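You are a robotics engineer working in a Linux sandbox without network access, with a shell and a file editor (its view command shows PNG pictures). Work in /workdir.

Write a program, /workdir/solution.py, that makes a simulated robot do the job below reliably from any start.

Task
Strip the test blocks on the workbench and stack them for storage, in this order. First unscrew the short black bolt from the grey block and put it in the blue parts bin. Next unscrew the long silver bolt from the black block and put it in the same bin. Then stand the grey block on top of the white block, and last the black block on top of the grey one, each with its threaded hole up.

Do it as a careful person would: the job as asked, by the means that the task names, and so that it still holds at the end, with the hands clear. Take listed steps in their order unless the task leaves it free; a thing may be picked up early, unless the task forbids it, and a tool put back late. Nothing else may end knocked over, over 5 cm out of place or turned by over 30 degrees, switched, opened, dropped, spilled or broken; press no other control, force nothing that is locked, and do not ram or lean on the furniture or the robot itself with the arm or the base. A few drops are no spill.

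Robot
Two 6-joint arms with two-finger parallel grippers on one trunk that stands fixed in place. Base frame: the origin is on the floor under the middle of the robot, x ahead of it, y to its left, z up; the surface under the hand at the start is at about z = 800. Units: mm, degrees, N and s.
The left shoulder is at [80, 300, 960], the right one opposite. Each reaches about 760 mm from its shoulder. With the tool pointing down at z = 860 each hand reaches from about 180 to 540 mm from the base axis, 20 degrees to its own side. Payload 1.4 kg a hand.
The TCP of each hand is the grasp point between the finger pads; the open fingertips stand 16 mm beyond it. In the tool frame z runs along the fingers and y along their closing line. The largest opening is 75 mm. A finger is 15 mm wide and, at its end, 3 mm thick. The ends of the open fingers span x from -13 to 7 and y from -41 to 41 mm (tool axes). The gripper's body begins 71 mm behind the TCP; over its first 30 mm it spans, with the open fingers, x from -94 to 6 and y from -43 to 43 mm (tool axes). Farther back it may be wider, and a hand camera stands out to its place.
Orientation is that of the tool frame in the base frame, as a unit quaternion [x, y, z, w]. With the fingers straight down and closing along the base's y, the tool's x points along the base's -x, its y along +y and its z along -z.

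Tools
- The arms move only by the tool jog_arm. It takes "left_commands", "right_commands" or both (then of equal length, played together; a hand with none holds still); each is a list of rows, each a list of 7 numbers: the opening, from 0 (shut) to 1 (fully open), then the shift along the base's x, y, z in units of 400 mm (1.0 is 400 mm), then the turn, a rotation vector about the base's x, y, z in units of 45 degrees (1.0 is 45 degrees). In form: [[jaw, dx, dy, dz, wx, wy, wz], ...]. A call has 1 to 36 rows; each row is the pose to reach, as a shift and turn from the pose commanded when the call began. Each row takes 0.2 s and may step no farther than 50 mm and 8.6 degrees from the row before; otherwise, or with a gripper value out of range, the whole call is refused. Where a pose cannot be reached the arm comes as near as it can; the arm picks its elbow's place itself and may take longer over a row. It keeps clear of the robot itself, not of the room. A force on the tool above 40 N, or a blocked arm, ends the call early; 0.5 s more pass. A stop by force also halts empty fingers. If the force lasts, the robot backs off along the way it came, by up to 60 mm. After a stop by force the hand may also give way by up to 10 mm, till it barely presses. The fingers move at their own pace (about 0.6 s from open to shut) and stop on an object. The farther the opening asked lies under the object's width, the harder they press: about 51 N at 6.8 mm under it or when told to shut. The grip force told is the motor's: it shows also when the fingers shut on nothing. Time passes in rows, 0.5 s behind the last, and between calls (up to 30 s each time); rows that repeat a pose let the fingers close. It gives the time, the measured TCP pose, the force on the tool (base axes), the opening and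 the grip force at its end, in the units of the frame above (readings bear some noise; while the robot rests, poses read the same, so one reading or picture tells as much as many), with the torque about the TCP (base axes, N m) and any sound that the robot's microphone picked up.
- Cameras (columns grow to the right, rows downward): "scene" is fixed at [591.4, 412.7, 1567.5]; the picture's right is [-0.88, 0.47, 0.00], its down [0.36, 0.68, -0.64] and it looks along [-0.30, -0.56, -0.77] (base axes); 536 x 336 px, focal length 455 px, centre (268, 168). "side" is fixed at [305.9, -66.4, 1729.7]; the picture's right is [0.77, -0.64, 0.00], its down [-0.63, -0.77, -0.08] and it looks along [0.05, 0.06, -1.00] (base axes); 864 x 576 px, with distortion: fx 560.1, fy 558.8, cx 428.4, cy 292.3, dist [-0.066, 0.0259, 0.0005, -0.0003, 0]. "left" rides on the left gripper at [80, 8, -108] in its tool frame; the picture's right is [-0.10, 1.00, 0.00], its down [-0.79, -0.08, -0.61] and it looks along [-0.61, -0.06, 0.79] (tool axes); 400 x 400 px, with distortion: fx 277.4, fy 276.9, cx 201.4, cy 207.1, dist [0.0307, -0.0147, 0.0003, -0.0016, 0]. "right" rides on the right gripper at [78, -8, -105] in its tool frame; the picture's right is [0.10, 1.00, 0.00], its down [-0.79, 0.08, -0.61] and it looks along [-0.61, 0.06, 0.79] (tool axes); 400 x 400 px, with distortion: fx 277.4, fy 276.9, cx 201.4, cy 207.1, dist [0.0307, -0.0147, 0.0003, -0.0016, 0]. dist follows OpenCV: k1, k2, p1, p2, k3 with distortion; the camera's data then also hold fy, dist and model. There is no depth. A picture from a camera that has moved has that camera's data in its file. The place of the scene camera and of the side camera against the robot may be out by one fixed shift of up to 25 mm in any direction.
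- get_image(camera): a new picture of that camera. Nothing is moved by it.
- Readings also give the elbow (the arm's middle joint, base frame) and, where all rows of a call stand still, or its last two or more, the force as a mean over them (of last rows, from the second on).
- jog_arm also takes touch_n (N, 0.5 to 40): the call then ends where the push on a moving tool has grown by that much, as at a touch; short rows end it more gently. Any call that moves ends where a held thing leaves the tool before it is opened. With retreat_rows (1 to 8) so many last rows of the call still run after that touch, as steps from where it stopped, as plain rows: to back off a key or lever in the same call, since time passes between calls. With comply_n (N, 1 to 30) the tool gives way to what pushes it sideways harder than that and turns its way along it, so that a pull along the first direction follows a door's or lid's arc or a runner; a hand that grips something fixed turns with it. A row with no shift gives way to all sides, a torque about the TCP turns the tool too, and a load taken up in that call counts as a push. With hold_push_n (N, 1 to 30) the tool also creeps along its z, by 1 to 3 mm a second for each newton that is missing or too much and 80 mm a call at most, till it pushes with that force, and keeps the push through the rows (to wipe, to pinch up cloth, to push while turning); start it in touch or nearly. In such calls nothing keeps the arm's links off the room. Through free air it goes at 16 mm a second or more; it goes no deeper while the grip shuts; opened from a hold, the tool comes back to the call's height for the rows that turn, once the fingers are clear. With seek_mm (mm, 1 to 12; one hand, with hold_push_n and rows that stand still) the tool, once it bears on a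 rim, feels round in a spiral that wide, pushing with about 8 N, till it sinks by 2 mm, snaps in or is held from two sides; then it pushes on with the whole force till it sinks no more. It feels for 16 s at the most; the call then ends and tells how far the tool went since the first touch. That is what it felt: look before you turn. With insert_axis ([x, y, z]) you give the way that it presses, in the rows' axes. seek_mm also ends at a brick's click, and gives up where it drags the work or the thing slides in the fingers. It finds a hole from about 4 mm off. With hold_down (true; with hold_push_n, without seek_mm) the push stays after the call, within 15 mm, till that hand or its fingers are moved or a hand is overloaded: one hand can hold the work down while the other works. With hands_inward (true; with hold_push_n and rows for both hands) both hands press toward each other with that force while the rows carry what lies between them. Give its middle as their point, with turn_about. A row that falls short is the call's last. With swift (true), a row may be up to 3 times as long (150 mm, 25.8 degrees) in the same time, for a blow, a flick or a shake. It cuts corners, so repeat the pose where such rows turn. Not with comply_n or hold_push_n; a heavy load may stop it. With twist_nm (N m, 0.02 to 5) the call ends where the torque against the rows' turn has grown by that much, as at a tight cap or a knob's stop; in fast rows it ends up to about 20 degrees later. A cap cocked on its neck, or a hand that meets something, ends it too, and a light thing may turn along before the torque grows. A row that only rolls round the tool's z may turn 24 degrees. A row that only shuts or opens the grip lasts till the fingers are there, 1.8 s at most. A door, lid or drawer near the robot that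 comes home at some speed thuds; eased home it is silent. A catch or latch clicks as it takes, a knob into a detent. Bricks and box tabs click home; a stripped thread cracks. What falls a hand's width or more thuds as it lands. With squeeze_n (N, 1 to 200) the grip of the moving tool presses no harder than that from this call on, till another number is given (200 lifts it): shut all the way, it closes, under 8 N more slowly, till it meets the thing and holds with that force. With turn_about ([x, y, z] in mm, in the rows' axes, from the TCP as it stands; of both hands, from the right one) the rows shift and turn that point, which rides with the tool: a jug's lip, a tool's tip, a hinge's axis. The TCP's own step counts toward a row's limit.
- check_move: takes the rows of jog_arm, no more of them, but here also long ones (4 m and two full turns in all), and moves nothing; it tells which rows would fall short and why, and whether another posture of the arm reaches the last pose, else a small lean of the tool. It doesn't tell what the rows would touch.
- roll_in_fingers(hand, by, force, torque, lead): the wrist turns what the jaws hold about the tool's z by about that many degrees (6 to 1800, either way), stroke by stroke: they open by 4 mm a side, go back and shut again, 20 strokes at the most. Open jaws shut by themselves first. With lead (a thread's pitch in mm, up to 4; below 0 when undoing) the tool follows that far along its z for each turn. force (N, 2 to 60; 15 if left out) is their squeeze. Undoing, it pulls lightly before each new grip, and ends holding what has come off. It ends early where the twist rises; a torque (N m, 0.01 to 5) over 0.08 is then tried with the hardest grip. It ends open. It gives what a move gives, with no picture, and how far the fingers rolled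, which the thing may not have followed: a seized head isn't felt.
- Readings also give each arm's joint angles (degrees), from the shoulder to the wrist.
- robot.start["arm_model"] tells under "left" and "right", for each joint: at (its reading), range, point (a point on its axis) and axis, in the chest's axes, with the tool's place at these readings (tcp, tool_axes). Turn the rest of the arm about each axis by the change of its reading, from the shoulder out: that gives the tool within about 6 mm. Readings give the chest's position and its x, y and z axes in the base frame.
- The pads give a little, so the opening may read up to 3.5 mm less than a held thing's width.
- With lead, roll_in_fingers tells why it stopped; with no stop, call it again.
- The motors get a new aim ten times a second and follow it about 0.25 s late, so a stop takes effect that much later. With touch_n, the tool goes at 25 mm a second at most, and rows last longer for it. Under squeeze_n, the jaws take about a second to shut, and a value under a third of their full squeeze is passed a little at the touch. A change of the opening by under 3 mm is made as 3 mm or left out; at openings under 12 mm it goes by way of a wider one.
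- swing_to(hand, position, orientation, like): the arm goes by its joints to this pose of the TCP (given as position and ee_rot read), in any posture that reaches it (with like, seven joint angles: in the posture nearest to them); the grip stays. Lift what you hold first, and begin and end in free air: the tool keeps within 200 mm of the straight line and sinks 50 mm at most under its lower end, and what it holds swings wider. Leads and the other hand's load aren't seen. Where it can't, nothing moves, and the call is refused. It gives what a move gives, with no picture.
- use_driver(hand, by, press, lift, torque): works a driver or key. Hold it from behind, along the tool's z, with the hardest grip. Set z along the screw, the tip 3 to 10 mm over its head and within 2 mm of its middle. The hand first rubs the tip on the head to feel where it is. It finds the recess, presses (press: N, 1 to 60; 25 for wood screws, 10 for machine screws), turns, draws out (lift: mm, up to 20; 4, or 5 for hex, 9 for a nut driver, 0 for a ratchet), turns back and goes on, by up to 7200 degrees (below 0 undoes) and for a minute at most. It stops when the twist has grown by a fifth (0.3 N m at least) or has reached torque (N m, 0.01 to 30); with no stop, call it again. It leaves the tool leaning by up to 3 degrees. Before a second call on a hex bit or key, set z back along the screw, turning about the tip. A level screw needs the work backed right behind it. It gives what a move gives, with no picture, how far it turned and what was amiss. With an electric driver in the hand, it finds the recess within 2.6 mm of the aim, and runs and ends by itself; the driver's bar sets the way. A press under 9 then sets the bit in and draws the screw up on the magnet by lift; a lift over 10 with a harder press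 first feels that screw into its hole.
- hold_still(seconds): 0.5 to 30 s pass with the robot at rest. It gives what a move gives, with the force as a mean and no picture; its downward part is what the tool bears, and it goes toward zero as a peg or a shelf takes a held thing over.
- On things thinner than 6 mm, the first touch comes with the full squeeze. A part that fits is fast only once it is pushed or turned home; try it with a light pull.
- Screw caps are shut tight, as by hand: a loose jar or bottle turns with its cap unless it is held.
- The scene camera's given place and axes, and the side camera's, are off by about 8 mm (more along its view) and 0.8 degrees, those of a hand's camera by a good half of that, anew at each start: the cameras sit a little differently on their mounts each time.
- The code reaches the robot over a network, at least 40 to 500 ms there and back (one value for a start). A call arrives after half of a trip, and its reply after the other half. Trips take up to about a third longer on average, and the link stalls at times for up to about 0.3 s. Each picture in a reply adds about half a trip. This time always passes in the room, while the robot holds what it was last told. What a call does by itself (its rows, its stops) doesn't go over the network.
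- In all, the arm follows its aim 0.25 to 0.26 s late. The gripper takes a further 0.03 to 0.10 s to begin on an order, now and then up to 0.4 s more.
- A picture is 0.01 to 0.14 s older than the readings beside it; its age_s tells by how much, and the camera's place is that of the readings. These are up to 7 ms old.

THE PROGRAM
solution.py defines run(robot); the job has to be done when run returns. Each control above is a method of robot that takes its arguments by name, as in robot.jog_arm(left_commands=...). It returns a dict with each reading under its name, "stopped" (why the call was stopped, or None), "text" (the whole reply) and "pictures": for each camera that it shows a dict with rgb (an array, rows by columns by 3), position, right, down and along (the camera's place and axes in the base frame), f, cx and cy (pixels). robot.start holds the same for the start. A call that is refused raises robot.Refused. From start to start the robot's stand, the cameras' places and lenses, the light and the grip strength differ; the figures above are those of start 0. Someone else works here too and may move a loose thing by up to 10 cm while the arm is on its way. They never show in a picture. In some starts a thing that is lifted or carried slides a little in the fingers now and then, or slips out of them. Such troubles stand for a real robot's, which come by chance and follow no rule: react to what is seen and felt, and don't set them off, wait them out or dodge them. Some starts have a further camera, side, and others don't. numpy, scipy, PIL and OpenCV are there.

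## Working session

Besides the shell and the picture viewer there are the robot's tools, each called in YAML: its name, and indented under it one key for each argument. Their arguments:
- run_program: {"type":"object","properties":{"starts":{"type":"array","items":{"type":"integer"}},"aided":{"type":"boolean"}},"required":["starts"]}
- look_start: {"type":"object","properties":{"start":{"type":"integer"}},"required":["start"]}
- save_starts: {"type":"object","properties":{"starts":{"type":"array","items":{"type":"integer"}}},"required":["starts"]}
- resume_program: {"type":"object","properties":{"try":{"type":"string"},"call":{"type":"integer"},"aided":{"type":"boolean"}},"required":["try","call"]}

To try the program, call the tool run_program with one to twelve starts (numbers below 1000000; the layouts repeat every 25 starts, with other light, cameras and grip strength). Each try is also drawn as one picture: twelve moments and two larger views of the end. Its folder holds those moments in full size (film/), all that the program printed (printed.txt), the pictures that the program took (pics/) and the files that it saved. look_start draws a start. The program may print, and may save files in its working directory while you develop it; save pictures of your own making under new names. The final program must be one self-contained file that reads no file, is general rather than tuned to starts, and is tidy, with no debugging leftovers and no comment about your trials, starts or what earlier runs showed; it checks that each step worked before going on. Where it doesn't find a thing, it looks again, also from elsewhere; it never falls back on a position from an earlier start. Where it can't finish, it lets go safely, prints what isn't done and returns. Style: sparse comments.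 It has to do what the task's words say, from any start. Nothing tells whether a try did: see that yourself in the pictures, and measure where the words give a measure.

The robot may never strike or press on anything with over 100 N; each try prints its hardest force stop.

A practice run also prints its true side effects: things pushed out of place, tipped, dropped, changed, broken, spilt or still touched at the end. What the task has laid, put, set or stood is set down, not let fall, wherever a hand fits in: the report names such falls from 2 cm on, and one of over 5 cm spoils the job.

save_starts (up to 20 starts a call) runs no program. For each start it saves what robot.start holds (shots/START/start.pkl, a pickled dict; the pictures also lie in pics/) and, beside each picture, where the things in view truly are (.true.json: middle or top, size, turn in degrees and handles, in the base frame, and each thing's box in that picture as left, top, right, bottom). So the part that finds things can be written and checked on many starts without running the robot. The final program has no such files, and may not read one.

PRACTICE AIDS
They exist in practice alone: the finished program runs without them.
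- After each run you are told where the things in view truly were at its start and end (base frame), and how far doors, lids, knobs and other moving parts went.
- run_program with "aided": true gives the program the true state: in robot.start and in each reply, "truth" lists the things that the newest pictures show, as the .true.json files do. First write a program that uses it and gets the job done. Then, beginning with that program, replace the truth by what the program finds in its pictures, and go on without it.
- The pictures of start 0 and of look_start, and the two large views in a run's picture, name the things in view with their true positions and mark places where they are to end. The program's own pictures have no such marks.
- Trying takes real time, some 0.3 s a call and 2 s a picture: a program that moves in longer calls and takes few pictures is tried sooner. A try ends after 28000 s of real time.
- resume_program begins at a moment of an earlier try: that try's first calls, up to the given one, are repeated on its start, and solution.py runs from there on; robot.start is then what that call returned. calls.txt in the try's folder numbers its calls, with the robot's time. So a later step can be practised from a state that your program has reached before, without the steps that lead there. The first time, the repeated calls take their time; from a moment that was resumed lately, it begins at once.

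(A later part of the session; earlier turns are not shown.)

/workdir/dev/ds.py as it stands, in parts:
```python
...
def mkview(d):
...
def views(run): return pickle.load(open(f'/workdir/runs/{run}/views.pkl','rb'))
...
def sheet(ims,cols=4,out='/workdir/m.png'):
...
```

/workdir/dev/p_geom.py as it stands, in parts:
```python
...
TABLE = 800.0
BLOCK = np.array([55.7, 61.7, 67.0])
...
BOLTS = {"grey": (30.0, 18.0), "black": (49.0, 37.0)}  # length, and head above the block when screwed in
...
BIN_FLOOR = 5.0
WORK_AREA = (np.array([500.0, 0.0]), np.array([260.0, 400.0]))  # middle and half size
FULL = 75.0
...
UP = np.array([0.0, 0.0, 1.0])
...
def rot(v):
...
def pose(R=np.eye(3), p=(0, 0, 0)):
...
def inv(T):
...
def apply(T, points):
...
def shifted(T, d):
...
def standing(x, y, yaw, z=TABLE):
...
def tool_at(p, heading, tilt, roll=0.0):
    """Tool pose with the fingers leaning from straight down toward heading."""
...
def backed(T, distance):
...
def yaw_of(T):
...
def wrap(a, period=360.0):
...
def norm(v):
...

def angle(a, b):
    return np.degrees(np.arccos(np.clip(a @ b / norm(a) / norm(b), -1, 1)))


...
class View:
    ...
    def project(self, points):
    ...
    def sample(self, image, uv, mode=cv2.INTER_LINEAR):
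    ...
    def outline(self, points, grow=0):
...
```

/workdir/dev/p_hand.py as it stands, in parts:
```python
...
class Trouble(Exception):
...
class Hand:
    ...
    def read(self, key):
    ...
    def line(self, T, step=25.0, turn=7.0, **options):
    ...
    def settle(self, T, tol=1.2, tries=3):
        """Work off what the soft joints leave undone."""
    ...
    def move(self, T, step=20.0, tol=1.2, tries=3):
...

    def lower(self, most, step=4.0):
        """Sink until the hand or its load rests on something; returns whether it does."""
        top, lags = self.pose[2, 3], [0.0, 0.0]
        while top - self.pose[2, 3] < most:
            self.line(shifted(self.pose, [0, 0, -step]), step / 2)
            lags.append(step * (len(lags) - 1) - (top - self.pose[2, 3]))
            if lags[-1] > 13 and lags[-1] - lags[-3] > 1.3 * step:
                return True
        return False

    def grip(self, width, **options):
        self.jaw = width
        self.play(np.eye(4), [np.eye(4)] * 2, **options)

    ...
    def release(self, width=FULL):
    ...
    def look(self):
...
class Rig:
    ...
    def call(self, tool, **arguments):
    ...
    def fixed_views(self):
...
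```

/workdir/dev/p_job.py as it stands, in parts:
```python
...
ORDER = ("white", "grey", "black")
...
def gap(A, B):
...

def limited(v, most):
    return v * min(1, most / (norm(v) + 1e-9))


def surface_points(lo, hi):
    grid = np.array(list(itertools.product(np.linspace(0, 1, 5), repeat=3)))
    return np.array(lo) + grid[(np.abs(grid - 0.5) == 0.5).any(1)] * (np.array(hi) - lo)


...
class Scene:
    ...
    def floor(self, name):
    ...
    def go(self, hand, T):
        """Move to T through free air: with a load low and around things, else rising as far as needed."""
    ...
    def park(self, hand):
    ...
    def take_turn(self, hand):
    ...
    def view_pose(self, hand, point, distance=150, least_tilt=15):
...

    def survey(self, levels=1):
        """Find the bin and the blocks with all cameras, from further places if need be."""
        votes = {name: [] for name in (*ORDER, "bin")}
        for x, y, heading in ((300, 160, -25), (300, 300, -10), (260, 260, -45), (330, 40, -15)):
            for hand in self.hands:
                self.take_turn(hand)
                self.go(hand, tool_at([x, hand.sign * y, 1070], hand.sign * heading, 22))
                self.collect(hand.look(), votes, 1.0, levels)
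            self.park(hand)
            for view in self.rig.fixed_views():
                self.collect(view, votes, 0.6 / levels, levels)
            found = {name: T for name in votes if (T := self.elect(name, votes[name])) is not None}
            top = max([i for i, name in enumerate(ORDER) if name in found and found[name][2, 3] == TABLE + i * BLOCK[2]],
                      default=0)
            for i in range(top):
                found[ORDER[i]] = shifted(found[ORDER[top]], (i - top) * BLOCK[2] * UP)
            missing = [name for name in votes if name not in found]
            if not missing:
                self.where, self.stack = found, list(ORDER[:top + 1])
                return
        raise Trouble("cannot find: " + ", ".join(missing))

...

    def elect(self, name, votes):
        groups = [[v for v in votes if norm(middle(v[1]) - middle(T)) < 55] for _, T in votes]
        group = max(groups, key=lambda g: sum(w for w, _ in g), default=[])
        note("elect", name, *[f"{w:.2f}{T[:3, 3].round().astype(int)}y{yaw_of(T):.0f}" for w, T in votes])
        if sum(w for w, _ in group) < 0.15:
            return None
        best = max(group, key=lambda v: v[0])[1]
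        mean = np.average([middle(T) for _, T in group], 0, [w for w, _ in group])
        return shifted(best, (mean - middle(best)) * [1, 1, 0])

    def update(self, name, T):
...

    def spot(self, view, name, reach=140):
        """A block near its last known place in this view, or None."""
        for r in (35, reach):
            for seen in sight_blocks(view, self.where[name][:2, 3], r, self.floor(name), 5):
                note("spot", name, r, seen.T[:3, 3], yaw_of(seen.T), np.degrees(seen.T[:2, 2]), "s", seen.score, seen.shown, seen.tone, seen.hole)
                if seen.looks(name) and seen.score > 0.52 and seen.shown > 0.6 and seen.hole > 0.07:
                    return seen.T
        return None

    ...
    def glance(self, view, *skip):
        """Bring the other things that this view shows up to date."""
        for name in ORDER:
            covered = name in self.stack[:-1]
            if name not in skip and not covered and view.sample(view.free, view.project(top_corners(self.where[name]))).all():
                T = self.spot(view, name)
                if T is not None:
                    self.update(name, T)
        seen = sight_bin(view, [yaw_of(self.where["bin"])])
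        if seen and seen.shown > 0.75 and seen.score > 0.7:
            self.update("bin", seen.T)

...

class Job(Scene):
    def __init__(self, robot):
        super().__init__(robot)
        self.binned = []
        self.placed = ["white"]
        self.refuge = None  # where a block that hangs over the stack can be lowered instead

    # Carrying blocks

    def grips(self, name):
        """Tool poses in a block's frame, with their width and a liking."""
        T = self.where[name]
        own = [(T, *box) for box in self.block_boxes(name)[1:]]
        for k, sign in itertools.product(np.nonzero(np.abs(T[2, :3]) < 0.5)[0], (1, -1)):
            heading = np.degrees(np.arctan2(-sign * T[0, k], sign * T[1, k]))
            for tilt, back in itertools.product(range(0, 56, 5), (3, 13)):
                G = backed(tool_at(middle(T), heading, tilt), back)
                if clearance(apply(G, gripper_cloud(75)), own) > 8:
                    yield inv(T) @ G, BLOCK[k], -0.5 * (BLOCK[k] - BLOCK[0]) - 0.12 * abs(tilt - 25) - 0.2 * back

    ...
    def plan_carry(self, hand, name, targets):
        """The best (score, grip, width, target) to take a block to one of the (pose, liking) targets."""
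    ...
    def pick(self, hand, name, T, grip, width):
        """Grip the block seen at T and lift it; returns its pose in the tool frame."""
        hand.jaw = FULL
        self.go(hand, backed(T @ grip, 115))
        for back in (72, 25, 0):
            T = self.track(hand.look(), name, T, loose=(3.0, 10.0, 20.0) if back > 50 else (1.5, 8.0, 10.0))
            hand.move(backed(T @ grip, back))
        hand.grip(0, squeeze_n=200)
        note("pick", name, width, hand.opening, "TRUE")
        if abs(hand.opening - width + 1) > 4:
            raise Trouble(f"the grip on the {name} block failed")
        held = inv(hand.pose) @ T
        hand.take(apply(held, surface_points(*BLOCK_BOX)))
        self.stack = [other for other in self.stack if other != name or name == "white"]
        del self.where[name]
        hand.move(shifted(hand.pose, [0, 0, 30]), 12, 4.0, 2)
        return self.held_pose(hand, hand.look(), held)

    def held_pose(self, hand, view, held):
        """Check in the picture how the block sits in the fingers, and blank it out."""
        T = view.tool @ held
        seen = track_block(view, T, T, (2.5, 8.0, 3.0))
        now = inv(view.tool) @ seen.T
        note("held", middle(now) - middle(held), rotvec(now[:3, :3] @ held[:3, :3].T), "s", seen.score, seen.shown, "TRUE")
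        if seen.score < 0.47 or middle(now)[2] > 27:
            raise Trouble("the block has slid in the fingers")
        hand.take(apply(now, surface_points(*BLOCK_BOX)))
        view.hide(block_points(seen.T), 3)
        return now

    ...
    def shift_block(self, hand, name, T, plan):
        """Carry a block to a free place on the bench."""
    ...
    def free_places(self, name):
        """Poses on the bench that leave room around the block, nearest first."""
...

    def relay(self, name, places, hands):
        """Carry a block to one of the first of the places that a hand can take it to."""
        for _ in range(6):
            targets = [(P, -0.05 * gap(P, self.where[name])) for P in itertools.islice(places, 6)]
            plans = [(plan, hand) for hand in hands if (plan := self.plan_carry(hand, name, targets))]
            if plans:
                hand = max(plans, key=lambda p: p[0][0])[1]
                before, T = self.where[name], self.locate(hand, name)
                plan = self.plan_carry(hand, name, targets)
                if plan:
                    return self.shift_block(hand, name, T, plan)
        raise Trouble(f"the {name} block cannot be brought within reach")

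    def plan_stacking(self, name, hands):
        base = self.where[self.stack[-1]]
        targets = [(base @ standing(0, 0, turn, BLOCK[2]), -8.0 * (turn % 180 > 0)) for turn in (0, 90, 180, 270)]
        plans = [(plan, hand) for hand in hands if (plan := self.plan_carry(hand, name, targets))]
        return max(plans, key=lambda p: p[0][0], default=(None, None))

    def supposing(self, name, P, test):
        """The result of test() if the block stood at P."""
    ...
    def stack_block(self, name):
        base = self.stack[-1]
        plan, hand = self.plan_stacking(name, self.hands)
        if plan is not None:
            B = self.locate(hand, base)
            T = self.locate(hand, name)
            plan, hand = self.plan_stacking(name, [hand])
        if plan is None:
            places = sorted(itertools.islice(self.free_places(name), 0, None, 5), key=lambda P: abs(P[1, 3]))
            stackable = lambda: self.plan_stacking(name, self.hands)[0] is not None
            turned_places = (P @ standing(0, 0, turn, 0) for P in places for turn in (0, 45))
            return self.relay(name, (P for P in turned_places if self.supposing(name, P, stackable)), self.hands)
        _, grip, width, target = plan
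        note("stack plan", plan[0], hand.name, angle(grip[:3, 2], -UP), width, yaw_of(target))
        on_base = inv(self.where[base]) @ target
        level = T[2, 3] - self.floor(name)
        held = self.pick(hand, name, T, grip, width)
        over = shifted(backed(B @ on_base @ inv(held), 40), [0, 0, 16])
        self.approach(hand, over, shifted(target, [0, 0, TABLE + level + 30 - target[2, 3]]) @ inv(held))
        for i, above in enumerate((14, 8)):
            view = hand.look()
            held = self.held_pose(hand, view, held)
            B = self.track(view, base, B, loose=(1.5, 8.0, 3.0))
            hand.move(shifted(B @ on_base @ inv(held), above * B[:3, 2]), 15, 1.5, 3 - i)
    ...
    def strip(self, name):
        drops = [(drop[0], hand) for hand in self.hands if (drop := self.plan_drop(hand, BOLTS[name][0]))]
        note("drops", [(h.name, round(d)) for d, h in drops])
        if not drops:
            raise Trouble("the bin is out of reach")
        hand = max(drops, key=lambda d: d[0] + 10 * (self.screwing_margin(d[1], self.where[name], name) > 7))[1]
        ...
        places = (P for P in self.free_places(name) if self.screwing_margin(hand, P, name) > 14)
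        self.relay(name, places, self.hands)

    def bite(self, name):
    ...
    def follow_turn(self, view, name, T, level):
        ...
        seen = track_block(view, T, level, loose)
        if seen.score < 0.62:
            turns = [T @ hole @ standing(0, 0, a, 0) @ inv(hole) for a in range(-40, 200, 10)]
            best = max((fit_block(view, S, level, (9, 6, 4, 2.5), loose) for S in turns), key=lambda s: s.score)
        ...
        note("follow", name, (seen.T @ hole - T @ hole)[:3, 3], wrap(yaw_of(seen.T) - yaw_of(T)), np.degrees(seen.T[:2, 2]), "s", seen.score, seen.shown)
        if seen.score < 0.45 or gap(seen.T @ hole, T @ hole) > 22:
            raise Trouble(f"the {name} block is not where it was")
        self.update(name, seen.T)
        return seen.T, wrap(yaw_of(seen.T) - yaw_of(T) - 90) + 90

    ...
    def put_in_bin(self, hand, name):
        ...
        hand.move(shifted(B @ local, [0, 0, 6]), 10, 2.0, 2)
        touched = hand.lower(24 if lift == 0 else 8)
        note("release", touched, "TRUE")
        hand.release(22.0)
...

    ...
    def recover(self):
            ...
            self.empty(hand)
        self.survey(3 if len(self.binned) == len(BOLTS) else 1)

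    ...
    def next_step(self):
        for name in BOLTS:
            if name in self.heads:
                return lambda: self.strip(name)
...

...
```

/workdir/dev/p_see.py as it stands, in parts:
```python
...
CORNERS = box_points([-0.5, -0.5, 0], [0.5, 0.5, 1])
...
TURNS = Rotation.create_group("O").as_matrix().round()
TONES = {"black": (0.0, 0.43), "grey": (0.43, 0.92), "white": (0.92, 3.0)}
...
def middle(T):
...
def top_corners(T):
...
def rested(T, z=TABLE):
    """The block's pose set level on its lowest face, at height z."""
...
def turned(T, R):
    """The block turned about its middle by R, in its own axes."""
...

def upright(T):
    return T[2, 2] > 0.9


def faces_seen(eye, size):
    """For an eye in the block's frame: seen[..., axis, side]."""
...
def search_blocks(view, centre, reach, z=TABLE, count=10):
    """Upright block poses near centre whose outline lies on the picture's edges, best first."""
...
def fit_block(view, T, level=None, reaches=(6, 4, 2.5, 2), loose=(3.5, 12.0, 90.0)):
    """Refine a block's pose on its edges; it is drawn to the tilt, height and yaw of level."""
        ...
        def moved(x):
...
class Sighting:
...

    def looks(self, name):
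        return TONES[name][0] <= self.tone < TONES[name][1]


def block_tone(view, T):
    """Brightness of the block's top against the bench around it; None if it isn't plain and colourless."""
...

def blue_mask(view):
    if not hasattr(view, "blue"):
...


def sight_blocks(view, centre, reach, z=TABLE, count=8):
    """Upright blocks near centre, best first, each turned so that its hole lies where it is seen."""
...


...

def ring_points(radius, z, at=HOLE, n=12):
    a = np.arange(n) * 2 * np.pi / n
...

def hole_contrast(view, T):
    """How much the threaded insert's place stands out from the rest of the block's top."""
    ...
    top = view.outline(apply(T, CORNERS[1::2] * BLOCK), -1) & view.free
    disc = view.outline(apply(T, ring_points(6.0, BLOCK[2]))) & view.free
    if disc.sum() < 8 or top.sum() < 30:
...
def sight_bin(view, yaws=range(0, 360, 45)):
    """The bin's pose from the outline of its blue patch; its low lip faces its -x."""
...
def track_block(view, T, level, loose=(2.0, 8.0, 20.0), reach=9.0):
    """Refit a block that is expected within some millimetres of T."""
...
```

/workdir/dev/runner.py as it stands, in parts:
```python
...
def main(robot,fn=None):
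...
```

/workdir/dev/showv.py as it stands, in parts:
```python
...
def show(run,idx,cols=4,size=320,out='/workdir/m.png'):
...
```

View /workdir/m.png

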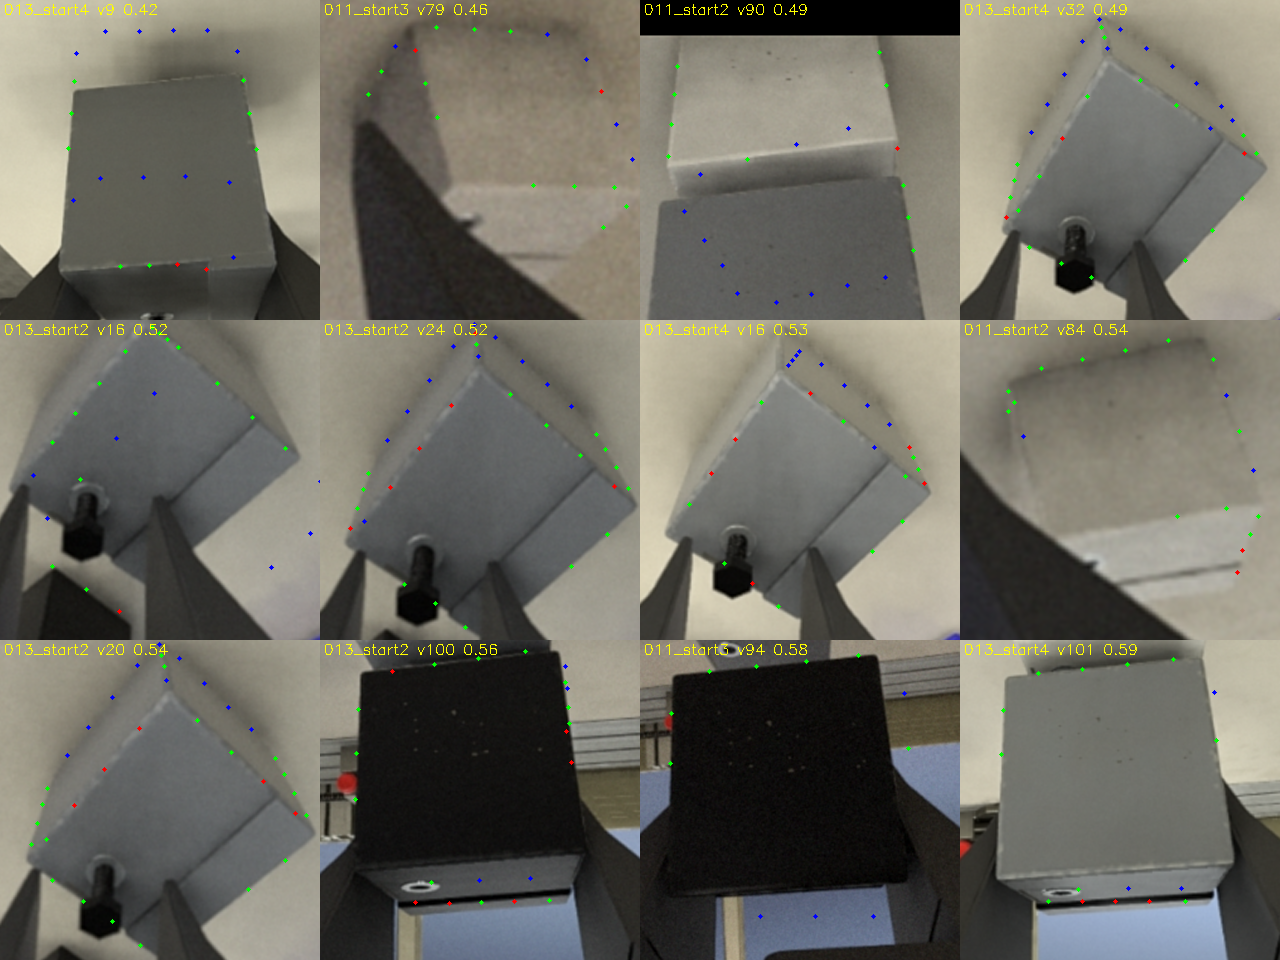

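```bash
cd /workdir/dev; python - <<'E'
s=open('p_see.py').read()
a=s.index("def sight_blocks("); b=s.index("def ring_points")
s=s[:a]+'''def sight_blocks(view, centre, reach, z=TABLE, count=8, tumbled=False):
    """Blocks near centre that rest at height z, best first, each turned as its shape and hole show."""
    found = []
    for guess in search_blocks(view, centre, reach, z, count):
        best = max((fit_block(view, guess @ standing(0, 0, turn, 0)) for turn in (0, 90)), key=lambda s: s.score)
        if best.score < 0.3 or any(norm(middle(best.T) - middle(s.T)) < 15 for s in found):
            continue
        level = rested(best.T, z)
        best = max([best] + [fit_block(view, slid(view, best.T, d), level) for d in (-0.04, 0.04)], key=lambda s: s.score)
        start = best.T
        best = best_turn(view, start, z, TURNS[TURNS[:, 2, 2] == 1])
        best.tone = block_tone(view, best.T)
        if best.tone is not None and tumbled and best.hole < 0.1:
            tone, best = best.tone, best_turn(view, start, z, TURNS)
            best.tone = tone
        if best.tone is not None:
            found.append(best)
    found.sort(key=lambda s: -s.score)
    return [s for i, s in enumerate(found) if all(norm(middle(s.T) - middle(o.T)) > 45 for o in found[:i])]


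def best_turn(view, T, z, turns):
    fits = [fit_block(view, turned(T, R), rested(turned(T, R), z), (5, 3, 2)) for R in turns]
    for seen in fits:
        faces_eye = angle(seen.T[:3, 2], view.T[:3, 3] - apply(seen.T, [0, 0, BLOCK[2]])) < 78
        seen.hole = hole_contrast(view, seen.T) if faces_eye else 0.0
        seen.liking = seen.score + (1.5 * (min(seen.hole, 0.2) - 0.07) if faces_eye else 0)
    return max(fits, key=lambda s: s.liking)


def slid(view, T, share):
    """The pose set level and moved along the line of sight by a share of its distance."""
    level = rested(T)
    return shifted(level, middle(T) + share * (middle(T) - view.T[:3, 3]) - middle(level))


'''+s[b:]
s=s.replace("disc = view.outline(apply(T, ring_points(6.0, BLOCK[2]))) & view.free","disc = view.outline(apply(T, ring_points(6.0, BLOCK[2] - STEP[1]))) & view.free")
s=s.replace('''    def looks(self, name):
        return TONES''','''    def looks(self, name):
        return self.tone is not None and TONES''')
open('p_see.py','w').write(s)
E
cat > t15.py <<'E'
from ds import *
import sys,time
for run,idx in (('013_start2',(78,79,81,82,83,84,93,101)),('013_start4',(102,103,111,90,91))):
  V=views(run)
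  for i in idx:
    v=mkview(V[i]); t=time.time(); o=[]
    for lv in range(3):
        z=TABLE+67*lv
        for s in sight_blocks(v,(490,0),(210,400),z,tumbled=lv==0):
            if s.score>0.42 and abs(rested(s.T,z)[2,3]-s.T[2,3])<30: o.append(f"L{lv}{middle(s.T).round().astype(int)}y{yaw_of(s.T):.0f}u{s.T[2,2]:.0f} s{s.score:.2f} t{s.tone:.2f} h{s.hole:.2f}")
    print(run,i,f'{time.time()-t:.1f}s',' | '.join(o))
E
python t15.py
```

```text
013_start2 78 4.9s L0[589 162 852]y178u-1 s0.68 t0.71 h0.00 | L0[547 168 830]y-92u1 s0.51 t0.71 h0.32 | L1[548 168 909]y-2u1 s0.73 t0.70 h0.26 | L1[497 173 901]y178u1 s0.47 t0.86 h0.20 | L1[613  81 916]y176u1 s0.45 t1.11 h0.01 | L2[682 171 970]y-5u1 s0.65 t0.51 h0.04 | L2[701  11 968]y149u1 s0.57 t0.59 h0.06 | L2[681 312 971]y-84u1 s0.47 t0.49 h0.03 | L2[565 -62 970]y90u1 s0.44 t0.86 h0.13
013_start2 79 5.0s L0[594 158 851]y179u-1 s0.68 t0.70 h0.00 | L1[547 169 911]y-3u1 s0.67 t0.69 h0.24 | L1[721 131 878]y-92u1 s0.43 t0.29 h0.17 | L2[716 187 961]y-12u1 s0.70 t0.52 h0.04 | L2[665 196 981]y-98u1 s0.62 t0.50 h0.04 | L2[701  10 968]y-29u1 s0.60 t0.55 h0.00 | L2[658 303 982]y11u1 s0.54 t0.50 h0.02 | L2[534 -54 978]y89u1 s0.47 t0.97 h0.05
013_start2 81 5.4s L0[ 413 -185  842]y-25u1 s0.92 t0.18 h0.60 | L0[628 153 834]y-1u-1 s0.73 t0.65 h0.00 | L0[549 156 836]y-3u-1 s0.63 t0.57 h0.00 | L1[501 161 882]y-2u1 s0.50 t0.58 h0.02 | L1[ 649 -167  895]y90u1 s0.49 t1.04 h0.03 | L2[706 -36 952]y158u1 s0.63 t0.65 h0.13 | L2[615 259 971]y2u1 s0.58 t0.52 h0.00 | L2[694 267 947]y-87u1 s0.54 t0.54 h0.02 | L2[748 278 950]y3u1 s0.50 t1.16 h0.00 | L2[659 277 977]y94u1 s0.44 t1.11 h0.00 | L2[510 -71 974]y-90u1 s0.43 t0.96 h0.08
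013_start2 82 5.1s L0[ 425 -157  836]y-23u1 s0.89 t0.19 h0.90 | L0[ 684 -110  836]y-172u-1 s0.51 t0.99 h0.00 | L1[ 595 -133  903]y-165u1 s0.46 t1.00 h0.01 | L2[637 -69 956]y83u1 s0.60 t0.47 h0.23 | L2[719  23 960]y88u1 s0.55 t0.55 h0.08 | L2[ 683 -269  965]y-92u1 s0.44 t0.48 h0.00
013_start2 83 5.6s L0[ 413 -185  841]y-25u1 s0.92 t0.19 h0.62 | L0[572 152 819]y63u0 s0.67 t0.57 h0.00 | L0[641 128 831]y-48u-0 s0.56 t0.71 h0.00 | L1[ 628 -162  901]y-177u1 s0.46 t1.06 h0.06 | L2[614  88 971]y-20u1 s0.55 t0.42 h0.27 | L2[658 273 973]y3u1 s0.54 t1.04 h0.00 | L2[749 283 947]y3u1 s0.49 t1.17 h0.00 | L2[531 -84 961]y-92u1 s0.46 t1.02 h0.04
013_start2 84 5.4s L0[ 425 -157  835]y-23u1 s0.90 t0.21 h0.85 | L1[ 584 -140  903]y6u1 s0.45 t0.99 h0.00 | L2[625 -11 980]y3u1 s0.53 t0.52 h0.02 | L2[620 -85 981]y20u1 s0.48 t0.46 h0.29 | L2[687  28 972]y137u1 s0.47 t0.85 h0.00 | L2[ 683 -273  963]y86u1 s0.45 t0.50 h0.26
013_start2 93 5.8s L0[561 158 817]y-1u0 s0.66 t0.67 h0.00 | L0[585 160 856]y-4u-1 s0.64 t0.71 h0.00 | L1[548 167 909]y-3u1 s0.71 t0.70 h0.25 | L1[689 130 899]y1u1 s0.49 t0.27 h0.17 | L1[617  75 910]y176u1 s0.46 t1.12 h0.01 | L2[673 171 973]y-176u1 s0.65 t0.51 h0.02 | L2[703  29 969]y155u1 s0.60 t0.69 h0.07 | L2[680 307 968]y9u1 s0.53 t0.49 h0.02 | L2[575 -73 961]y89u1 s0.42 t0.87 h0.12
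013_start2 101 4.9s L0[644 100 853]y-123u-1 s0.58 t0.20 h0.00 | L0[661 146 842]y178u1 s0.49 t0.23 h0.15 | L0[664  21 825]y-127u0 s0.43 t0.90 h0.00 | L1[592 157 927]y179u1 s0.62 t0.22 h0.10 | L1[691 134 897]y-178u1 s0.54 t0.38 h0.25 | L1[645 151 912]y-5u1 s0.51 t0.25 h0.05 | L1[663 210 903]y80u1 s0.46 t1.12 h0.09 | L2[556 164 970]y-2u1 s0.82 t0.23 h0.83 | L2[608 221 966]y-9u1 s0.51 t0.99 h0.22 | L2[552 224 974]y88u1 s0.49 t1.24 h0.06 | L2[541 -53 985]y-179u1 s0.46 t1.01 h0.08
013_start4 102 5.3s L0[576  97 811]y-177u0 s0.64 t0.72 h0.00 | L0[595 100 858]y-175u-1 s0.60 t0.74 h0.00 | L0[660  96 821]y-97u0 s0.44 t0.74 h0.00 | L1[563 108 907]y3u1 s0.76 t0.73 h0.21 | L1[710  86 894]y174u1 s0.44 t0.33 h0.17 | L2[684 238 972]y6u1 s0.52 t0.53 h0.04 | L2[723 117 957]y-94u1 s0.51 t0.51 h0.07
013_start4 103 5.1s L0[593 101 861]y-176u-1 s0.62 t0.74 h0.00 | L0[577  97 810]y-177u0 s0.62 t0.71 h0.00 | L1[563 109 908]y2u1 s0.73 t0.73 h0.22 | L1[711  72 897]y-178u1 s0.46 t0.32 h0.46 | L2[692 235 968]y-85u1 s0.56 t0.53 h0.04 | L2[741  88 948]y-9u1 s0.45 t0.49 h0.27
013_start4 111 4.8s L0[688  -4 828]y53u0 s0.59 t0.22 h0.00 | L1[566 103 899]y-178u1 s0.66 t0.20 h0.24 | L1[680  87 915]y78u1 s0.51 t0.38 h0.26 | L2[549 108 976]y1u1 s0.72 t0.21 h0.67 | L2[614 102 974]y78u1 s0.56 t0.26 h0.47 | L2[681 256 976]y12u1 s0.52 t0.52 h0.03
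013_start4 90 5.7s L0[391 -53 851]y13u1 s0.89 t0.70 h0.12 | L0[590  97 814]y-177u0 s0.61 t1.15 h0.00 | L0[ 508 -194  834]y125u-1 s0.45 t1.15 h0.00 | L2[ 380 -107  962]y35u1 s0.52 t1.00 h0.01 | L2[679 262 959]y-169u1 s0.50 t0.56 h0.00 | L2[ 604 -152  966]y-176u1 s0.44 t0.95 h0.08
013_start4 91 5.8s L0[366 -54 813]y10u1 s0.89 t0.66 h0.14 | L0[ 412 -229  820]y-20u1 s0.89 t0.19 h0.66 | L1[625 -55 926]y119u1 s0.50 t0.55 h0.03 | L2[660 125 984]y-128u1 s0.58 t0.66 h0.00 | L2[399 244 970]y-102u1 s0.52 t0.69 h0.00
```

```bash
cd /workdir/dev; python - <<'E'
s=open('p_see.py').read()
s=s.replace('''def blue_mask(view):''','''def roughness(view, T):
    """How much the picture varies inside the block's faces, which are plain."""
    gray = np.log(view.smooth.mean(2) + 0.25)
    seen, spread = faces_seen(apply(inv(T), view.T[:3, 3]), BLOCK), []
    for axis, side in zip(*np.nonzero(seen)):
        face = CORNERS[CORNERS[:, axis] == CORNERS[7 * side, axis]] * BLOCK
        v, u = np.nonzero(view.outline(apply(T, face), -2) & view.free)
        if len(u) > 20:
            plane = np.c_[u, v, np.ones(len(u))]
            spread.append(np.abs(gray[v, u] - plane @ np.linalg.lstsq(plane, gray[v, u], rcond=None)[0]))
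    return float(np.percentile(np.concatenate(spread), 70)) if spread else 1.0


def blue_mask(view):''')
open('p_see.py','w').write(s)
E
cat > t15.py <<'E'
from ds import *
import sys,time
rows=[]
for run,idx in eval(sys.argv[1]):
  V=views(run)
  for i in idx:
    v=mkview(V[i]); tr=[t['centre'] for t in V[i]['truth'] if t['name']=='test block']
    for lv in range(3):
        z=TABLE+67*lv
        for s in sight_blocks(v,(490,0),(210,400),z,tumbled=lv==0):
            if s.score>0.42 and abs(rested(s.T,z)[2,3]-s.T[2,3])<33 and s.shown>0.6:
                ok=any(norm((middle(s.T)-c))<36 for c in tr) and upright(s.T)
                rows.append((ok,roughness(v,s.T),s.score,s.tone,s.hole,upright(s.T)))
print('true',sorted(round(r[1],3) for r in rows if r[0]))
print('false',[(round(r[1],3),round(float(r[2]),2),round(r[3],1),round(r[4],2),int(r[5])) for r in sorted(rows) if not r[0] and r[1]<0.06], sum(not r[0] for r in rows))
E
python t15.py "(('013_start2',(2,3,78,79,81,82,83,84,93,101)),('011_start2',(4,82,83)))" & python t15.py "(('013_start4',(102,103,111,90,91,86)),('011_start3',(2,3,4,77,78,87,88)))"; wait
```

```text
true [0.022, 0.027, 0.031, 0.033, 0.037, 0.037, 0.038, 0.04, 0.044, 0.045, 0.045, 0.045, 0.047, 0.051, 0.071, 0.08, 0.088, 0.108, 0.119]
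false [(0.016, 0.43, 0.9, 0.0, 0), (0.019, 0.46, 1.1, 0.09, 1), (0.02, 0.45, 1.1, 0.01, 1), (0.022, 0.46, 1.1, 0.01, 1), (0.023, 0.68, 0.7, 0.0, 0), (0.025, 0.64, 0.7, 0.0, 0), (0.026, 0.68, 0.7, 0.0, 0), (0.03, 0.49, 1.0, 0.03, 1), (0.031, 0.66, 0.7, 0.0, 0), (0.032, 0.45, 1.1, 0.04, 1), (0.032, 0.55, 1.2, 0.14, 0), (0.033, 0.67, 0.6, 0.0, 0), (0.034, 0.46, 1.1, 0.06, 1), (0.035, 0.51, 1.0, 0.22, 1), (0.035, 0.62, 0.2, 0.1, 1), (0.044, 0.46, 1.0, 0.04, 1), (0.048, 0.43, 1.0, 0.08, 1), (0.048, 0.63, 0.6, 0.0, 0)] 43
true [0.019, 0.021, 0.021, 0.023, 0.024, 0.025, 0.028, 0.031, 0.032, 0.034, 0.038, 0.046, 0.061, 0.062, 0.069, 0.069, 0.071, 0.072, 0.094, 0.202]
false [(0.015, 0.6, 0.7, 0.0, 0), (0.019, 0.62, 0.7, 0.0, 0), (0.02, 0.58, 0.7, 0.0, 1), (0.023, 0.44, 0.3, 0.17, 1), (0.024, 0.61, 1.1, 0.0, 0), (0.026, 0.64, 0.7, 0.0, 0), (0.028, 0.59, 0.2, 0.0, 0), (0.029, 0.62, 0.7, 0.0, 0), (0.031, 0.58, 0.7, 0.0, 0), (0.035, 0.86, 0.2, 0.55, 1), (0.035, 0.44, 0.7, 0.0, 0), (0.036, 0.47, 0.8, 0.0, 0), (0.053, 0.46, 0.3, 0.46, 1), (0.059, 0.47, 1.0, 0.11, 0)] 40
```

```bash
cd /workdir/dev; python - <<'E'
import re
s=open('p_see.py').read()
a=s.index("def roughness("); b=s.index("def blue_mask(")
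s=s[:a]+s[b:]
open('p_see.py','w').write(s)

s=open('p_geom.py').read()
s=s.replace("WORK_AREA = (np.array([500.0, 0.0]), np.array([260.0, 400.0]))","WORK_AREA = (np.array([495.0, 0.0]), np.array([225.0, 400.0]))")
open('p_geom.py','w').write(s)

s=open('p_hand.py').read()
a=s.index("    def lower(self"); b=s.index("    def grip(")
s=s[:a]+'''    def lower(self, most, step=4.0):
        """Sink until the hand or its load rests on something; returns whether it does."""
        top, lags = self.pose[:3, 3], [0.0, 0.0]
        while top[2] - self.pose[2, 3] < most:
            aside = limited(0.7 * (top - self.pose[:3, 3])[:2], 3.0)
            self.line(shifted(self.pose, [*aside, -step]), step / 2)
            lags.append(step * (len(lags) - 1) - (top[2] - self.pose[2, 3]))
            if lags[-1] > 13 and lags[-1] - lags[-3] > 1.3 * step:
                return True
        return False

'''+s[b:]
open('p_hand.py','w').write(s)

s=open('p_geom.py').read()
s=s.replace('''def angle(a, b):''','''def limited(v, most):
    return v * min(1, most / (norm(v) + 1e-9))


def angle(a, b):''')
open('p_geom.py','w').write(s)

s=open('p_job.py').read()
a=s.index("def limited("); b=s.index("def surface_points")
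s=s[:a]+s[b:]
a=s.index("    def survey("); b=s.index("    def elect(")
s=s[:a]+'''    def survey(self, stack_at=None):
        """Find the bin and the blocks with all cameras, from further places if need be."""
        votes = {name: [] for name in (*ORDER, "bin")}
        for x, y, heading in ((300, 160, -25), (300, 300, -10), (260, 260, -45), (330, 40, -15)):
            views = []
            for hand in self.hands:
                self.take_turn(hand)
                self.go(hand, tool_at([x, hand.sign * y, 1070], hand.sign * heading, 22))
                views.append(hand.look())
            self.park(hand)
            views += self.rig.fixed_views()
            for view in views:
                self.collect(view, votes, stack_at)
            found, stack = self.elect_all(votes)
            missing = [name for name in ORDER if name not in found]
            if missing and self.where:
                lying = {name: [] for name in missing}
                for view in views:
                    self.collect(view, lying, tumbled=True)
                found.update({name: T for name in lying if (T := self.elect(name, lying[name], 0.3)) is not None})
            if len(found) == len(votes):
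                self.where, self.stack = found, stack
                return
        raise Trouble("cannot find: " + ", ".join(name for name in votes if name not in found))

    def collect(self, view, votes, stack_at=None, tumbled=False):
        fixed = view.tool is None
        weight = 0.6 if fixed else 1.0
        seen = sight_bin(view) if "bin" in votes else None
        if seen and seen.shown > 0.5 and seen.score > 0.6:
            votes["bin"].append((weight * (seen.score - 0.5) * seen.shown, standing(*seen.T[:2, 3], yaw_of(seen.T))))
        for level in range(1 if stack_at is None or fixed else 3):
            z = TABLE + level * BLOCK[2]
            for seen in sight_blocks(view, *((stack_at, 130) if level else WORK_AREA), z, tumbled=tumbled):
                T = rested(seen.T, z)
                off = abs(middle(seen.T)[2] - middle(T)[2]) > (60 if fixed and stack_at is None else 34)
                if not off and seen.shown > 0.6 and (seen.hole > 0.07 or not upright(T)):
                    for i, name in enumerate(ORDER):
                        if name in votes and level in (0, i) and seen.looks(name):
                            votes[name].append((weight * max(seen.score - 0.45, 0.01) * seen.shown, T))

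    def elect_all(self, votes):
        """The places that the votes agree on, and which blocks are stacked; those below the top are hidden."""
        found = {name: T for name in votes if (T := self.elect(name, votes[name])) is not None}
        top = max([i for i, name in enumerate(ORDER) if name in found and found[name][2, 3] > TABLE + 30], default=0)
        for i in range(top):
            found[ORDER[i]] = shifted(found[ORDER[top]], (i - top) * BLOCK[2] * UP)
        return found, list(ORDER[:top + 1])

'''+s[b:]
s=s.replace("def elect(self, name, votes):","def elect(self, name, votes, least=0.15):").replace("if sum(w for w, _ in group) < 0.15:","if sum(w for w, _ in group) < least:")
a=s.index("    def spot("); b=s.index("class Job(")
s=s[:a]+'''    def spot(self, view, name, reaches=(35, 140)):
        """The sighting of a block near its last known place in this view, or None."""
        T, z = self.where[name], self.floor(name)
        for reach in reaches:
            for seen in sight_blocks(view, middle(T), reach, z, 5, not upright(T)):
                if seen.looks(name):
                    note("spot", name, reach, seen.T[:3, 3], yaw_of(seen.T), np.degrees(seen.T[:2, 2]), "s", seen.score, seen.shown, seen.tone, seen.hole)
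                level = abs(middle(seen.T)[2] - middle(rested(seen.T, z))[2]) < 34
                plain = seen.score > 0.5 and seen.hole > 0.07 or seen.score > 0.58 and not upright(seen.T)
                if seen.looks(name) and level and plain and seen.shown > 0.6:
                    return seen
        return None

    def locate(self, hand, name):
        """Look at a block from near by; returns its pose as this hand's readings have it."""
        self.take_turn(hand)
        for distance in (150, 190, 240):
            before = self.where[name]
            self.go(hand, self.view_pose(hand, middle(before) + 12 * UP, distance))
            view = hand.look()
            seen = self.spot(view, name)
            if seen:
                self.update(name, seen.T)
                if norm(middle(seen.T) - middle(before)) < 50:
                    self.glance(view, name)
                    return seen.T
        raise Trouble(f"cannot find the {name} block")

    def glance(self, view, chief):
        """Bring up to date the things that are next to the chief one in this view or have been moved."""
        sightings = {"bin": sight_bin(view, [yaw_of(self.where["bin"])])}
        for name in ORDER:
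            in_view = view.sample(view.free, view.project(top_corners(self.where[name]))).all()
            if name != chief and name not in self.stack[:-1] and in_view:
                sightings[name] = self.spot(view, name)
        for name, seen in sightings.items():
            if seen and seen.shown > 0.75 and seen.score > 0.65:
                if gap(seen.T, self.where[chief]) < 150 or gap(seen.T, self.where[name]) > 40:
                    self.update(name, seen.T)

    def confirm(self, view, name, seen):
        """Accept a block's fit at its expected place, unless it is poor or the block shows better elsewhere."""
        other = self.spot(view, name, [140]) if seen.score < 0.55 else None
        if other and other.score > seen.score + 0.08 and norm(middle(other.T) - middle(seen.T)) > 10:
            self.update(name, other.T)
            raise Trouble(f"the {name} block has been moved")
        if seen.score < 0.35 or seen.shown < 0.2:
            raise Trouble(f"the {name} block is not where it was")
        self.update(name, seen.T)
        return seen.T

    def track(self, view, name, T, level=None, loose=(2.0, 8.0, 20.0)):
        """Follow a block from one picture to the next."""
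        seen = track_block(view, T, T if level is None else level, loose)
        note("track", name, seen.T[:3, 3] - T[:3, 3], wrap(yaw_of(seen.T) - yaw_of(T)), np.degrees(seen.T[:2, 2]), "s", seen.score, seen.shown)
        return self.confirm(view, name, seen)


'''+s[b:]
s=s.replace('''        if seen.score < 0.45 or gap(seen.T @ hole, T @ hole) > 22:
            raise Trouble(f"the {name} block is not where it was")
        self.update(name, seen.T)
        return seen.T, wrap''','''        if gap(seen.T @ hole, T @ hole) > 22:
            raise Trouble(f"the {name} block has been moved")
        return self.confirm(view, name, seen), wrap''')
s=s.replace("if seen.score < 0.62:\n            turns","if seen.score < 0.58:\n            turns")
s=s.replace('''        for back in (72, 25, 0):
            T = self.track(hand.look(), name, T, loose=(3.0, 10.0, 20.0) if back > 50 else (1.5, 8.0, 10.0))
            hand.move(backed(T @ grip, back))
''','''        for back, on in ((115, 70), (70, 28), (28, 0)):
            T = self.track(hand.look(), name, T, loose=(3.0, 10.0, 20.0) if on > 50 else (1.5, 8.0, 10.0))
            if back == 70:
                hand.settle(backed(T @ grip, back - 4), 1.5)
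            hand.move(backed(T @ grip, on), 12 if back == 70 else 20)
''')
s=s.replace('''        seen = track_block(view, T, T, (2.5, 8.0, 3.0))
        now = inv(view.tool) @ seen.T''','''        loose = (2.5, 8.0, 3.0)
        seen = track_block(view, T, T, loose)
        if seen.score < 0.6:
            lower = [shifted(T, -drop * UP) for drop in (12, 22, 32, 42)]
            seen = max([seen] + [track_block(view, S, S, (6.0, 8.0, 3.0)) for S in lower], key=lambda s: s.score)
        now = inv(view.tool) @ seen.T''')
s=s.replace("if seen.score < 0.47 or middle(now)[2] > 27:","if seen.score < 0.42 or norm(middle(now)) > 28:")
s=s.replace("itertools.product(range(0, 56, 5), (3, 13)):","itertools.product(range(0 if upright(T) else -55, 56, 5), (3, 13)):")
s=s.replace("        touched = hand.lower(24 if lift == 0 else 8)\n","        touched = hand.lower(25 + lift)\n")
s=s.replace("self.survey(3 if len(self.binned) == len(BOLTS) else 1)",'self.survey(self.stack_at)')
s=s.replace("        self.placed = [\"white\"]\n","        self.placed = [\"white\"]\n        self.stack_at = None\n")
s=s.replace("        on_base = inv(self.where[base]) @ target\n","        on_base, self.stack_at = inv(self.where[base]) @ target, target[:2, 3]\n")
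s=s.replace("targets = [(base @ standing(0, 0, turn, BLOCK[2]), -8.0 * (turn % 180 > 0)) for turn in (0, 90, 180, 270)]",
"""likings = (0, 4, 8, 4) if name == ORDER[1] else (3, 0, 3, 0)  # the stepped tops lean less when they are crossed
        targets = [(base @ standing(0, 0, 90 * i, BLOCK[2]), liking) for i, liking in enumerate(likings)]""")
a=s.index("    def relay("); b=s.index("    def plan_stacking(")
s=s[:a]+'''    def relay(self, name, places, batch=6):
        """Carry a block to one of the first of the places that a hand can take it to."""
        for _ in range(6):
            targets = [(P, -0.05 * gap(P, self.where[name])) for P in itertools.islice(places, batch)]
            plans = [(plan, hand) for hand in self.hands if (plan := self.plan_carry(hand, name, targets))]
            if plans:
                hand = max(plans, key=lambda p: p[0][0])[1]
                before, T = self.where[name], self.locate(hand, name)
                plan = self.plan_carry(hand, name, targets) if before[:3, 2] @ T[:3, 2] > 0.7 else None
                if plan:
                    self.shift_block(hand, name, T, plan)
                return True
        return False

    def central_places(self, name):
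        """Some free poses between the arms, at two yaws."""
        places = itertools.islice(self.free_places(name), 0, None, 4)
        return [yawed(P, turn) for P in sorted(places, key=lambda P: abs(middle(P)[1])) for turn in (0, 45)]

    def stand_up(self, name):
        """Roll a block that lies on its side or head by a quarter turn, or first turn it so that this can be done."""
        T = self.where[name]
        ends = [turned(T, R) for R in TURNS if 0.5 < turned(T, R)[2, 2] - T[2, 2] < 1.5]
        ends = {tuple(S[2, :3].round()): rested(S) for S in ends}.values()
        rolls = lambda P: [yawed(shifted(S, (middle(P) - middle(S)) * [1, 1, 0]), a) for S in ends for a in range(0, 360, 30)]
        places = itertools.islice(self.free_places(name), 0, None, 5)
        if self.relay(name, (S for P in places for S in rolls(P)), 12 * len(ends)):
            return

        def can_roll(P):
            return any(self.plan_carry(hand, name, [(S, 0) for S in rolls(P)]) for hand in self.hands)

        places = (yawed(P, a) for P in self.central_places(name)[:12] for a in (0, 90, -90))
        if not self.relay(name, (P for P in places if self.supposing(name, P, lambda: can_roll(P))), 3):
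            raise Trouble(f"the {name} block cannot be stood up")

'''+s[b:]
s=s.replace('''            places = sorted(itertools.islice(self.free_places(name), 0, None, 5), key=lambda P: abs(P[1, 3]))
            stackable = lambda: self.plan_stacking(name, self.hands)[0] is not None
            turned_places = (P @ standing(0, 0, turn, 0) for P in places for turn in (0, 45))
            return self.relay(name, (P for P in turned_places if self.supposing(name, P, stackable)), self.hands)
''','''            stackable = lambda: self.plan_stacking(name, self.hands)[0] is not None
            if not self.relay(name, (P for P in self.central_places(name)[:40] if self.supposing(name, P, stackable)), 3):
                raise Trouble(f"the {name} block cannot be brought to the stack")
            return
''')
s=s.replace('''        self.relay(name, places, self.hands)
''','''        if not self.relay(name, places):
            raise Trouble(f"the {name} block cannot be brought within reach")
''')
s=s.replace('''        for name in BOLTS:
            if name in self.heads:''','''        for name in ORDER:
            if not upright(self.where[name]) and not any(hand.holds for hand in self.hands):
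                return lambda: self.stand_up(name)
        for name in BOLTS:
            if name in self.heads:''')
open('p_job.py','w').write(s)
s=open('p_see.py').read()
s=s.replace('''def upright(T):''','''def yawed(T, turn):
    """The block turned about the vertical through its middle."""
    return turned(T, rot(turn * T[2, :3]))


def upright(T):''')
open('p_see.py','w').write(s)
E
python -c "import runner"; ls ../runs/013_start2/*.pkl ../runs/013_start4/*.pkl | xargs -n1 basename | tr '\n' ' '
echo /workdir/runs/013_start2/job_160.pkl > resume.txt
cat > ../solution.py <<'E'
import sys
sys.path.insert(0,'/workdir/dev')
import runner,p_job
from p_job import *
def fn(robot,job):
    job.stack_at=None
    note=p_job.note
    hand=[h for h in job.hands if h.holds][0]
    job.go(hand,tool_at([440,-30,930],hand.heading([440,-30]),15))
    hand.release(); job.rig.call('hold_still',seconds=1.5); note('dropped','TRUE')
    for h in (hand,[h for h in job.hands if h is not hand][0]):
        job.take_turn(h)
        for d,t in ((120,0),(200,10),(280,20)):
            try:
                job.go(h,job.view_pose(h,np.array([450,-30,810.]),d,t)); h.look()
            except Trouble as e: note(e)
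def run(robot): runner.main(robot,fn)
E
```

```text
job_15.pkl job_160.pkl job_180.pkl job_299.pkl job_316.pkl job_374.pkl job_382.pkl job_414.pkl job_48.pkl views.pkl job_127.pkl job_15.pkl job_166.pkl job_249.pkl job_269.pkl job_385.pkl job_407.pkl job_440.pkl job_479.pkl job_48.pkl job_97.pkl views.pkl 
```

resume_program:
  try: "013_start2"
  call: 160
  aided: true

```text
start 2: the program ran to its end; ended at 358 s after 16 calls; force stops 0; side effects: bolt black was dropped, not set down; short bolt was let fall 10 cm into its place; picture: runs/014_start2/film.png
truly, at the start (base frame, mm): test block middle [430.0, 50.0, 834.0], turned -90.0 degrees; short bolt middle [422.0, 32.0, 870.0], turned -90.0 degrees; parts bin middle [589.0, -50.0, 838.0], turned -90.0 degrees; test block middle [430.0, -150.0, 834.0], turned -90.0 degrees; long bolt middle [422.0, -168.0, 880.0], turned -90.0 degrees; test block middle [550.0, 170.0, 834.0], turned -90.0 degrees; dowel pin middle [572.0, -629.0, 831.0], turned -90.0 degrees; dowel pin middle [572.0, -657.0, 831.0], turned -90.0 degrees; dowel pin middle [572.0, -685.0, 831.0], turned -90.0 degrees; pin rack middle [572.0, -685.0, 811.0], turned -90.0 degrees
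truly, at the end (base frame, mm): test block middle [369.0, -25.0, 834.0], turned -83.0 degrees; short bolt middle [445.0, -14.0, 805.0], turned -103.0 degrees; parts bin middle [589.0, -50.0, 838.0], turned -90.0 degrees; test block middle [430.0, -150.0, 834.0], turned -90.0 degrees; long bolt middle [422.0, -168.0, 880.0], turned -90.0 degrees; test block middle [550.0, 170.0, 834.0], turned -90.0 degrees; dowel pin middle [572.0, -629.0, 831.0], turned -90.0 degrees; dowel pin middle [572.0, -657.0, 831.0], turned -90.0 degrees
truly, parts that move: vise release button slides from 0 (shut) to 6 (open) mm: -0 at the start, -0 to -0 on the way, -0 at the end
```

```bash
cd /workdir/dev; echo /workdir/runs/013_start2/job_299.pkl > resume.txt; sed -i 's/tool_at(\[440,-30,930\],hand.heading(\[440,-30\]),15)/tool_at([465,-70,945],hand.heading([465,-70]),20)/' ../solution.py
```

```text
(no output)
```

resume_program:
  try: "013_start2"
  call: 299
  aided: true

```text
start 2: the program ran to its end; ended at 656 s after 16 calls; force stops 0; side effects: bolt was dropped, not set down; long bolt was let fall 11 cm into its place; picture: runs/015_start2/film.png
truly, at the start (base frame, mm): test block middle [430.0, 50.0, 834.0], turned -90.0 degrees; short bolt middle [422.0, 32.0, 870.0], turned -90.0 degrees; parts bin middle [589.0, -50.0, 838.0], turned -90.0 degrees; test block middle [430.0, -150.0, 834.0], turned -90.0 degrees; long bolt middle [422.0, -168.0, 880.0], turned -90.0 degrees; test block middle [550.0, 170.0, 834.0], turned -90.0 degrees; dowel pin middle [572.0, -629.0, 831.0], turned -90.0 degrees; dowel pin middle [572.0, -657.0, 831.0], turned -90.0 degrees; dowel pin middle [572.0, -685.0, 831.0], turned -90.0 degrees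; pin rack middle [572.0, -685.0, 811.0], turned -90.0 degrees
truly, at the end (base frame, mm): test block middle [369.0, -25.0, 834.0], turned -83.0 degrees; short bolt middle [589.0, -46.0, 808.0], turned -105.0 degrees; parts bin middle [591.0, -50.0, 838.0], turned -90.0 degrees; test block middle [421.0, -171.0, 834.0], turned -111.0 degrees; long bolt middle [475.0, -117.0, 804.0], turned -77.0 degrees; test block middle [550.0, 170.0, 834.0], turned -90.0 degrees; dowel pin middle [572.0, -629.0, 831.0], turned -90.0 degrees; dowel pin middle [572.0, -657.0, 831.0], turned -90.0 degrees
truly, parts that move: vise release button slides from 0 (shut) to 6 (open) mm: -0 at the start, -0 to -0 on the way, -0 at the end; vise handle turns from 0 (shut) to 360 (open) degrees: 0 at the start, 0 to 0 on the way, 0 at the end; vise jaw slides from 0 (shut) to 97 (open) mm: 61.6 at the start, 61.6 to 61.6 on the way, 61.6 at the end
```

```bash
cd /workdir/dev; python - <<'E'
from ds import *
ims=[]
for r,idx in (('014_start2',(0,1,4)),('015_start2',(0,1,2,3,4)),('013_start2',(36,69)),('013_start4',(57,85))):
    V=views(r)
    for i in idx: ims.append(cv2.resize(V[i]['rgb'][...,::-1].copy(),(340,340),interpolation=cv2.INTER_AREA))
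sheet(ims)
E
```

```text
(no output)
```

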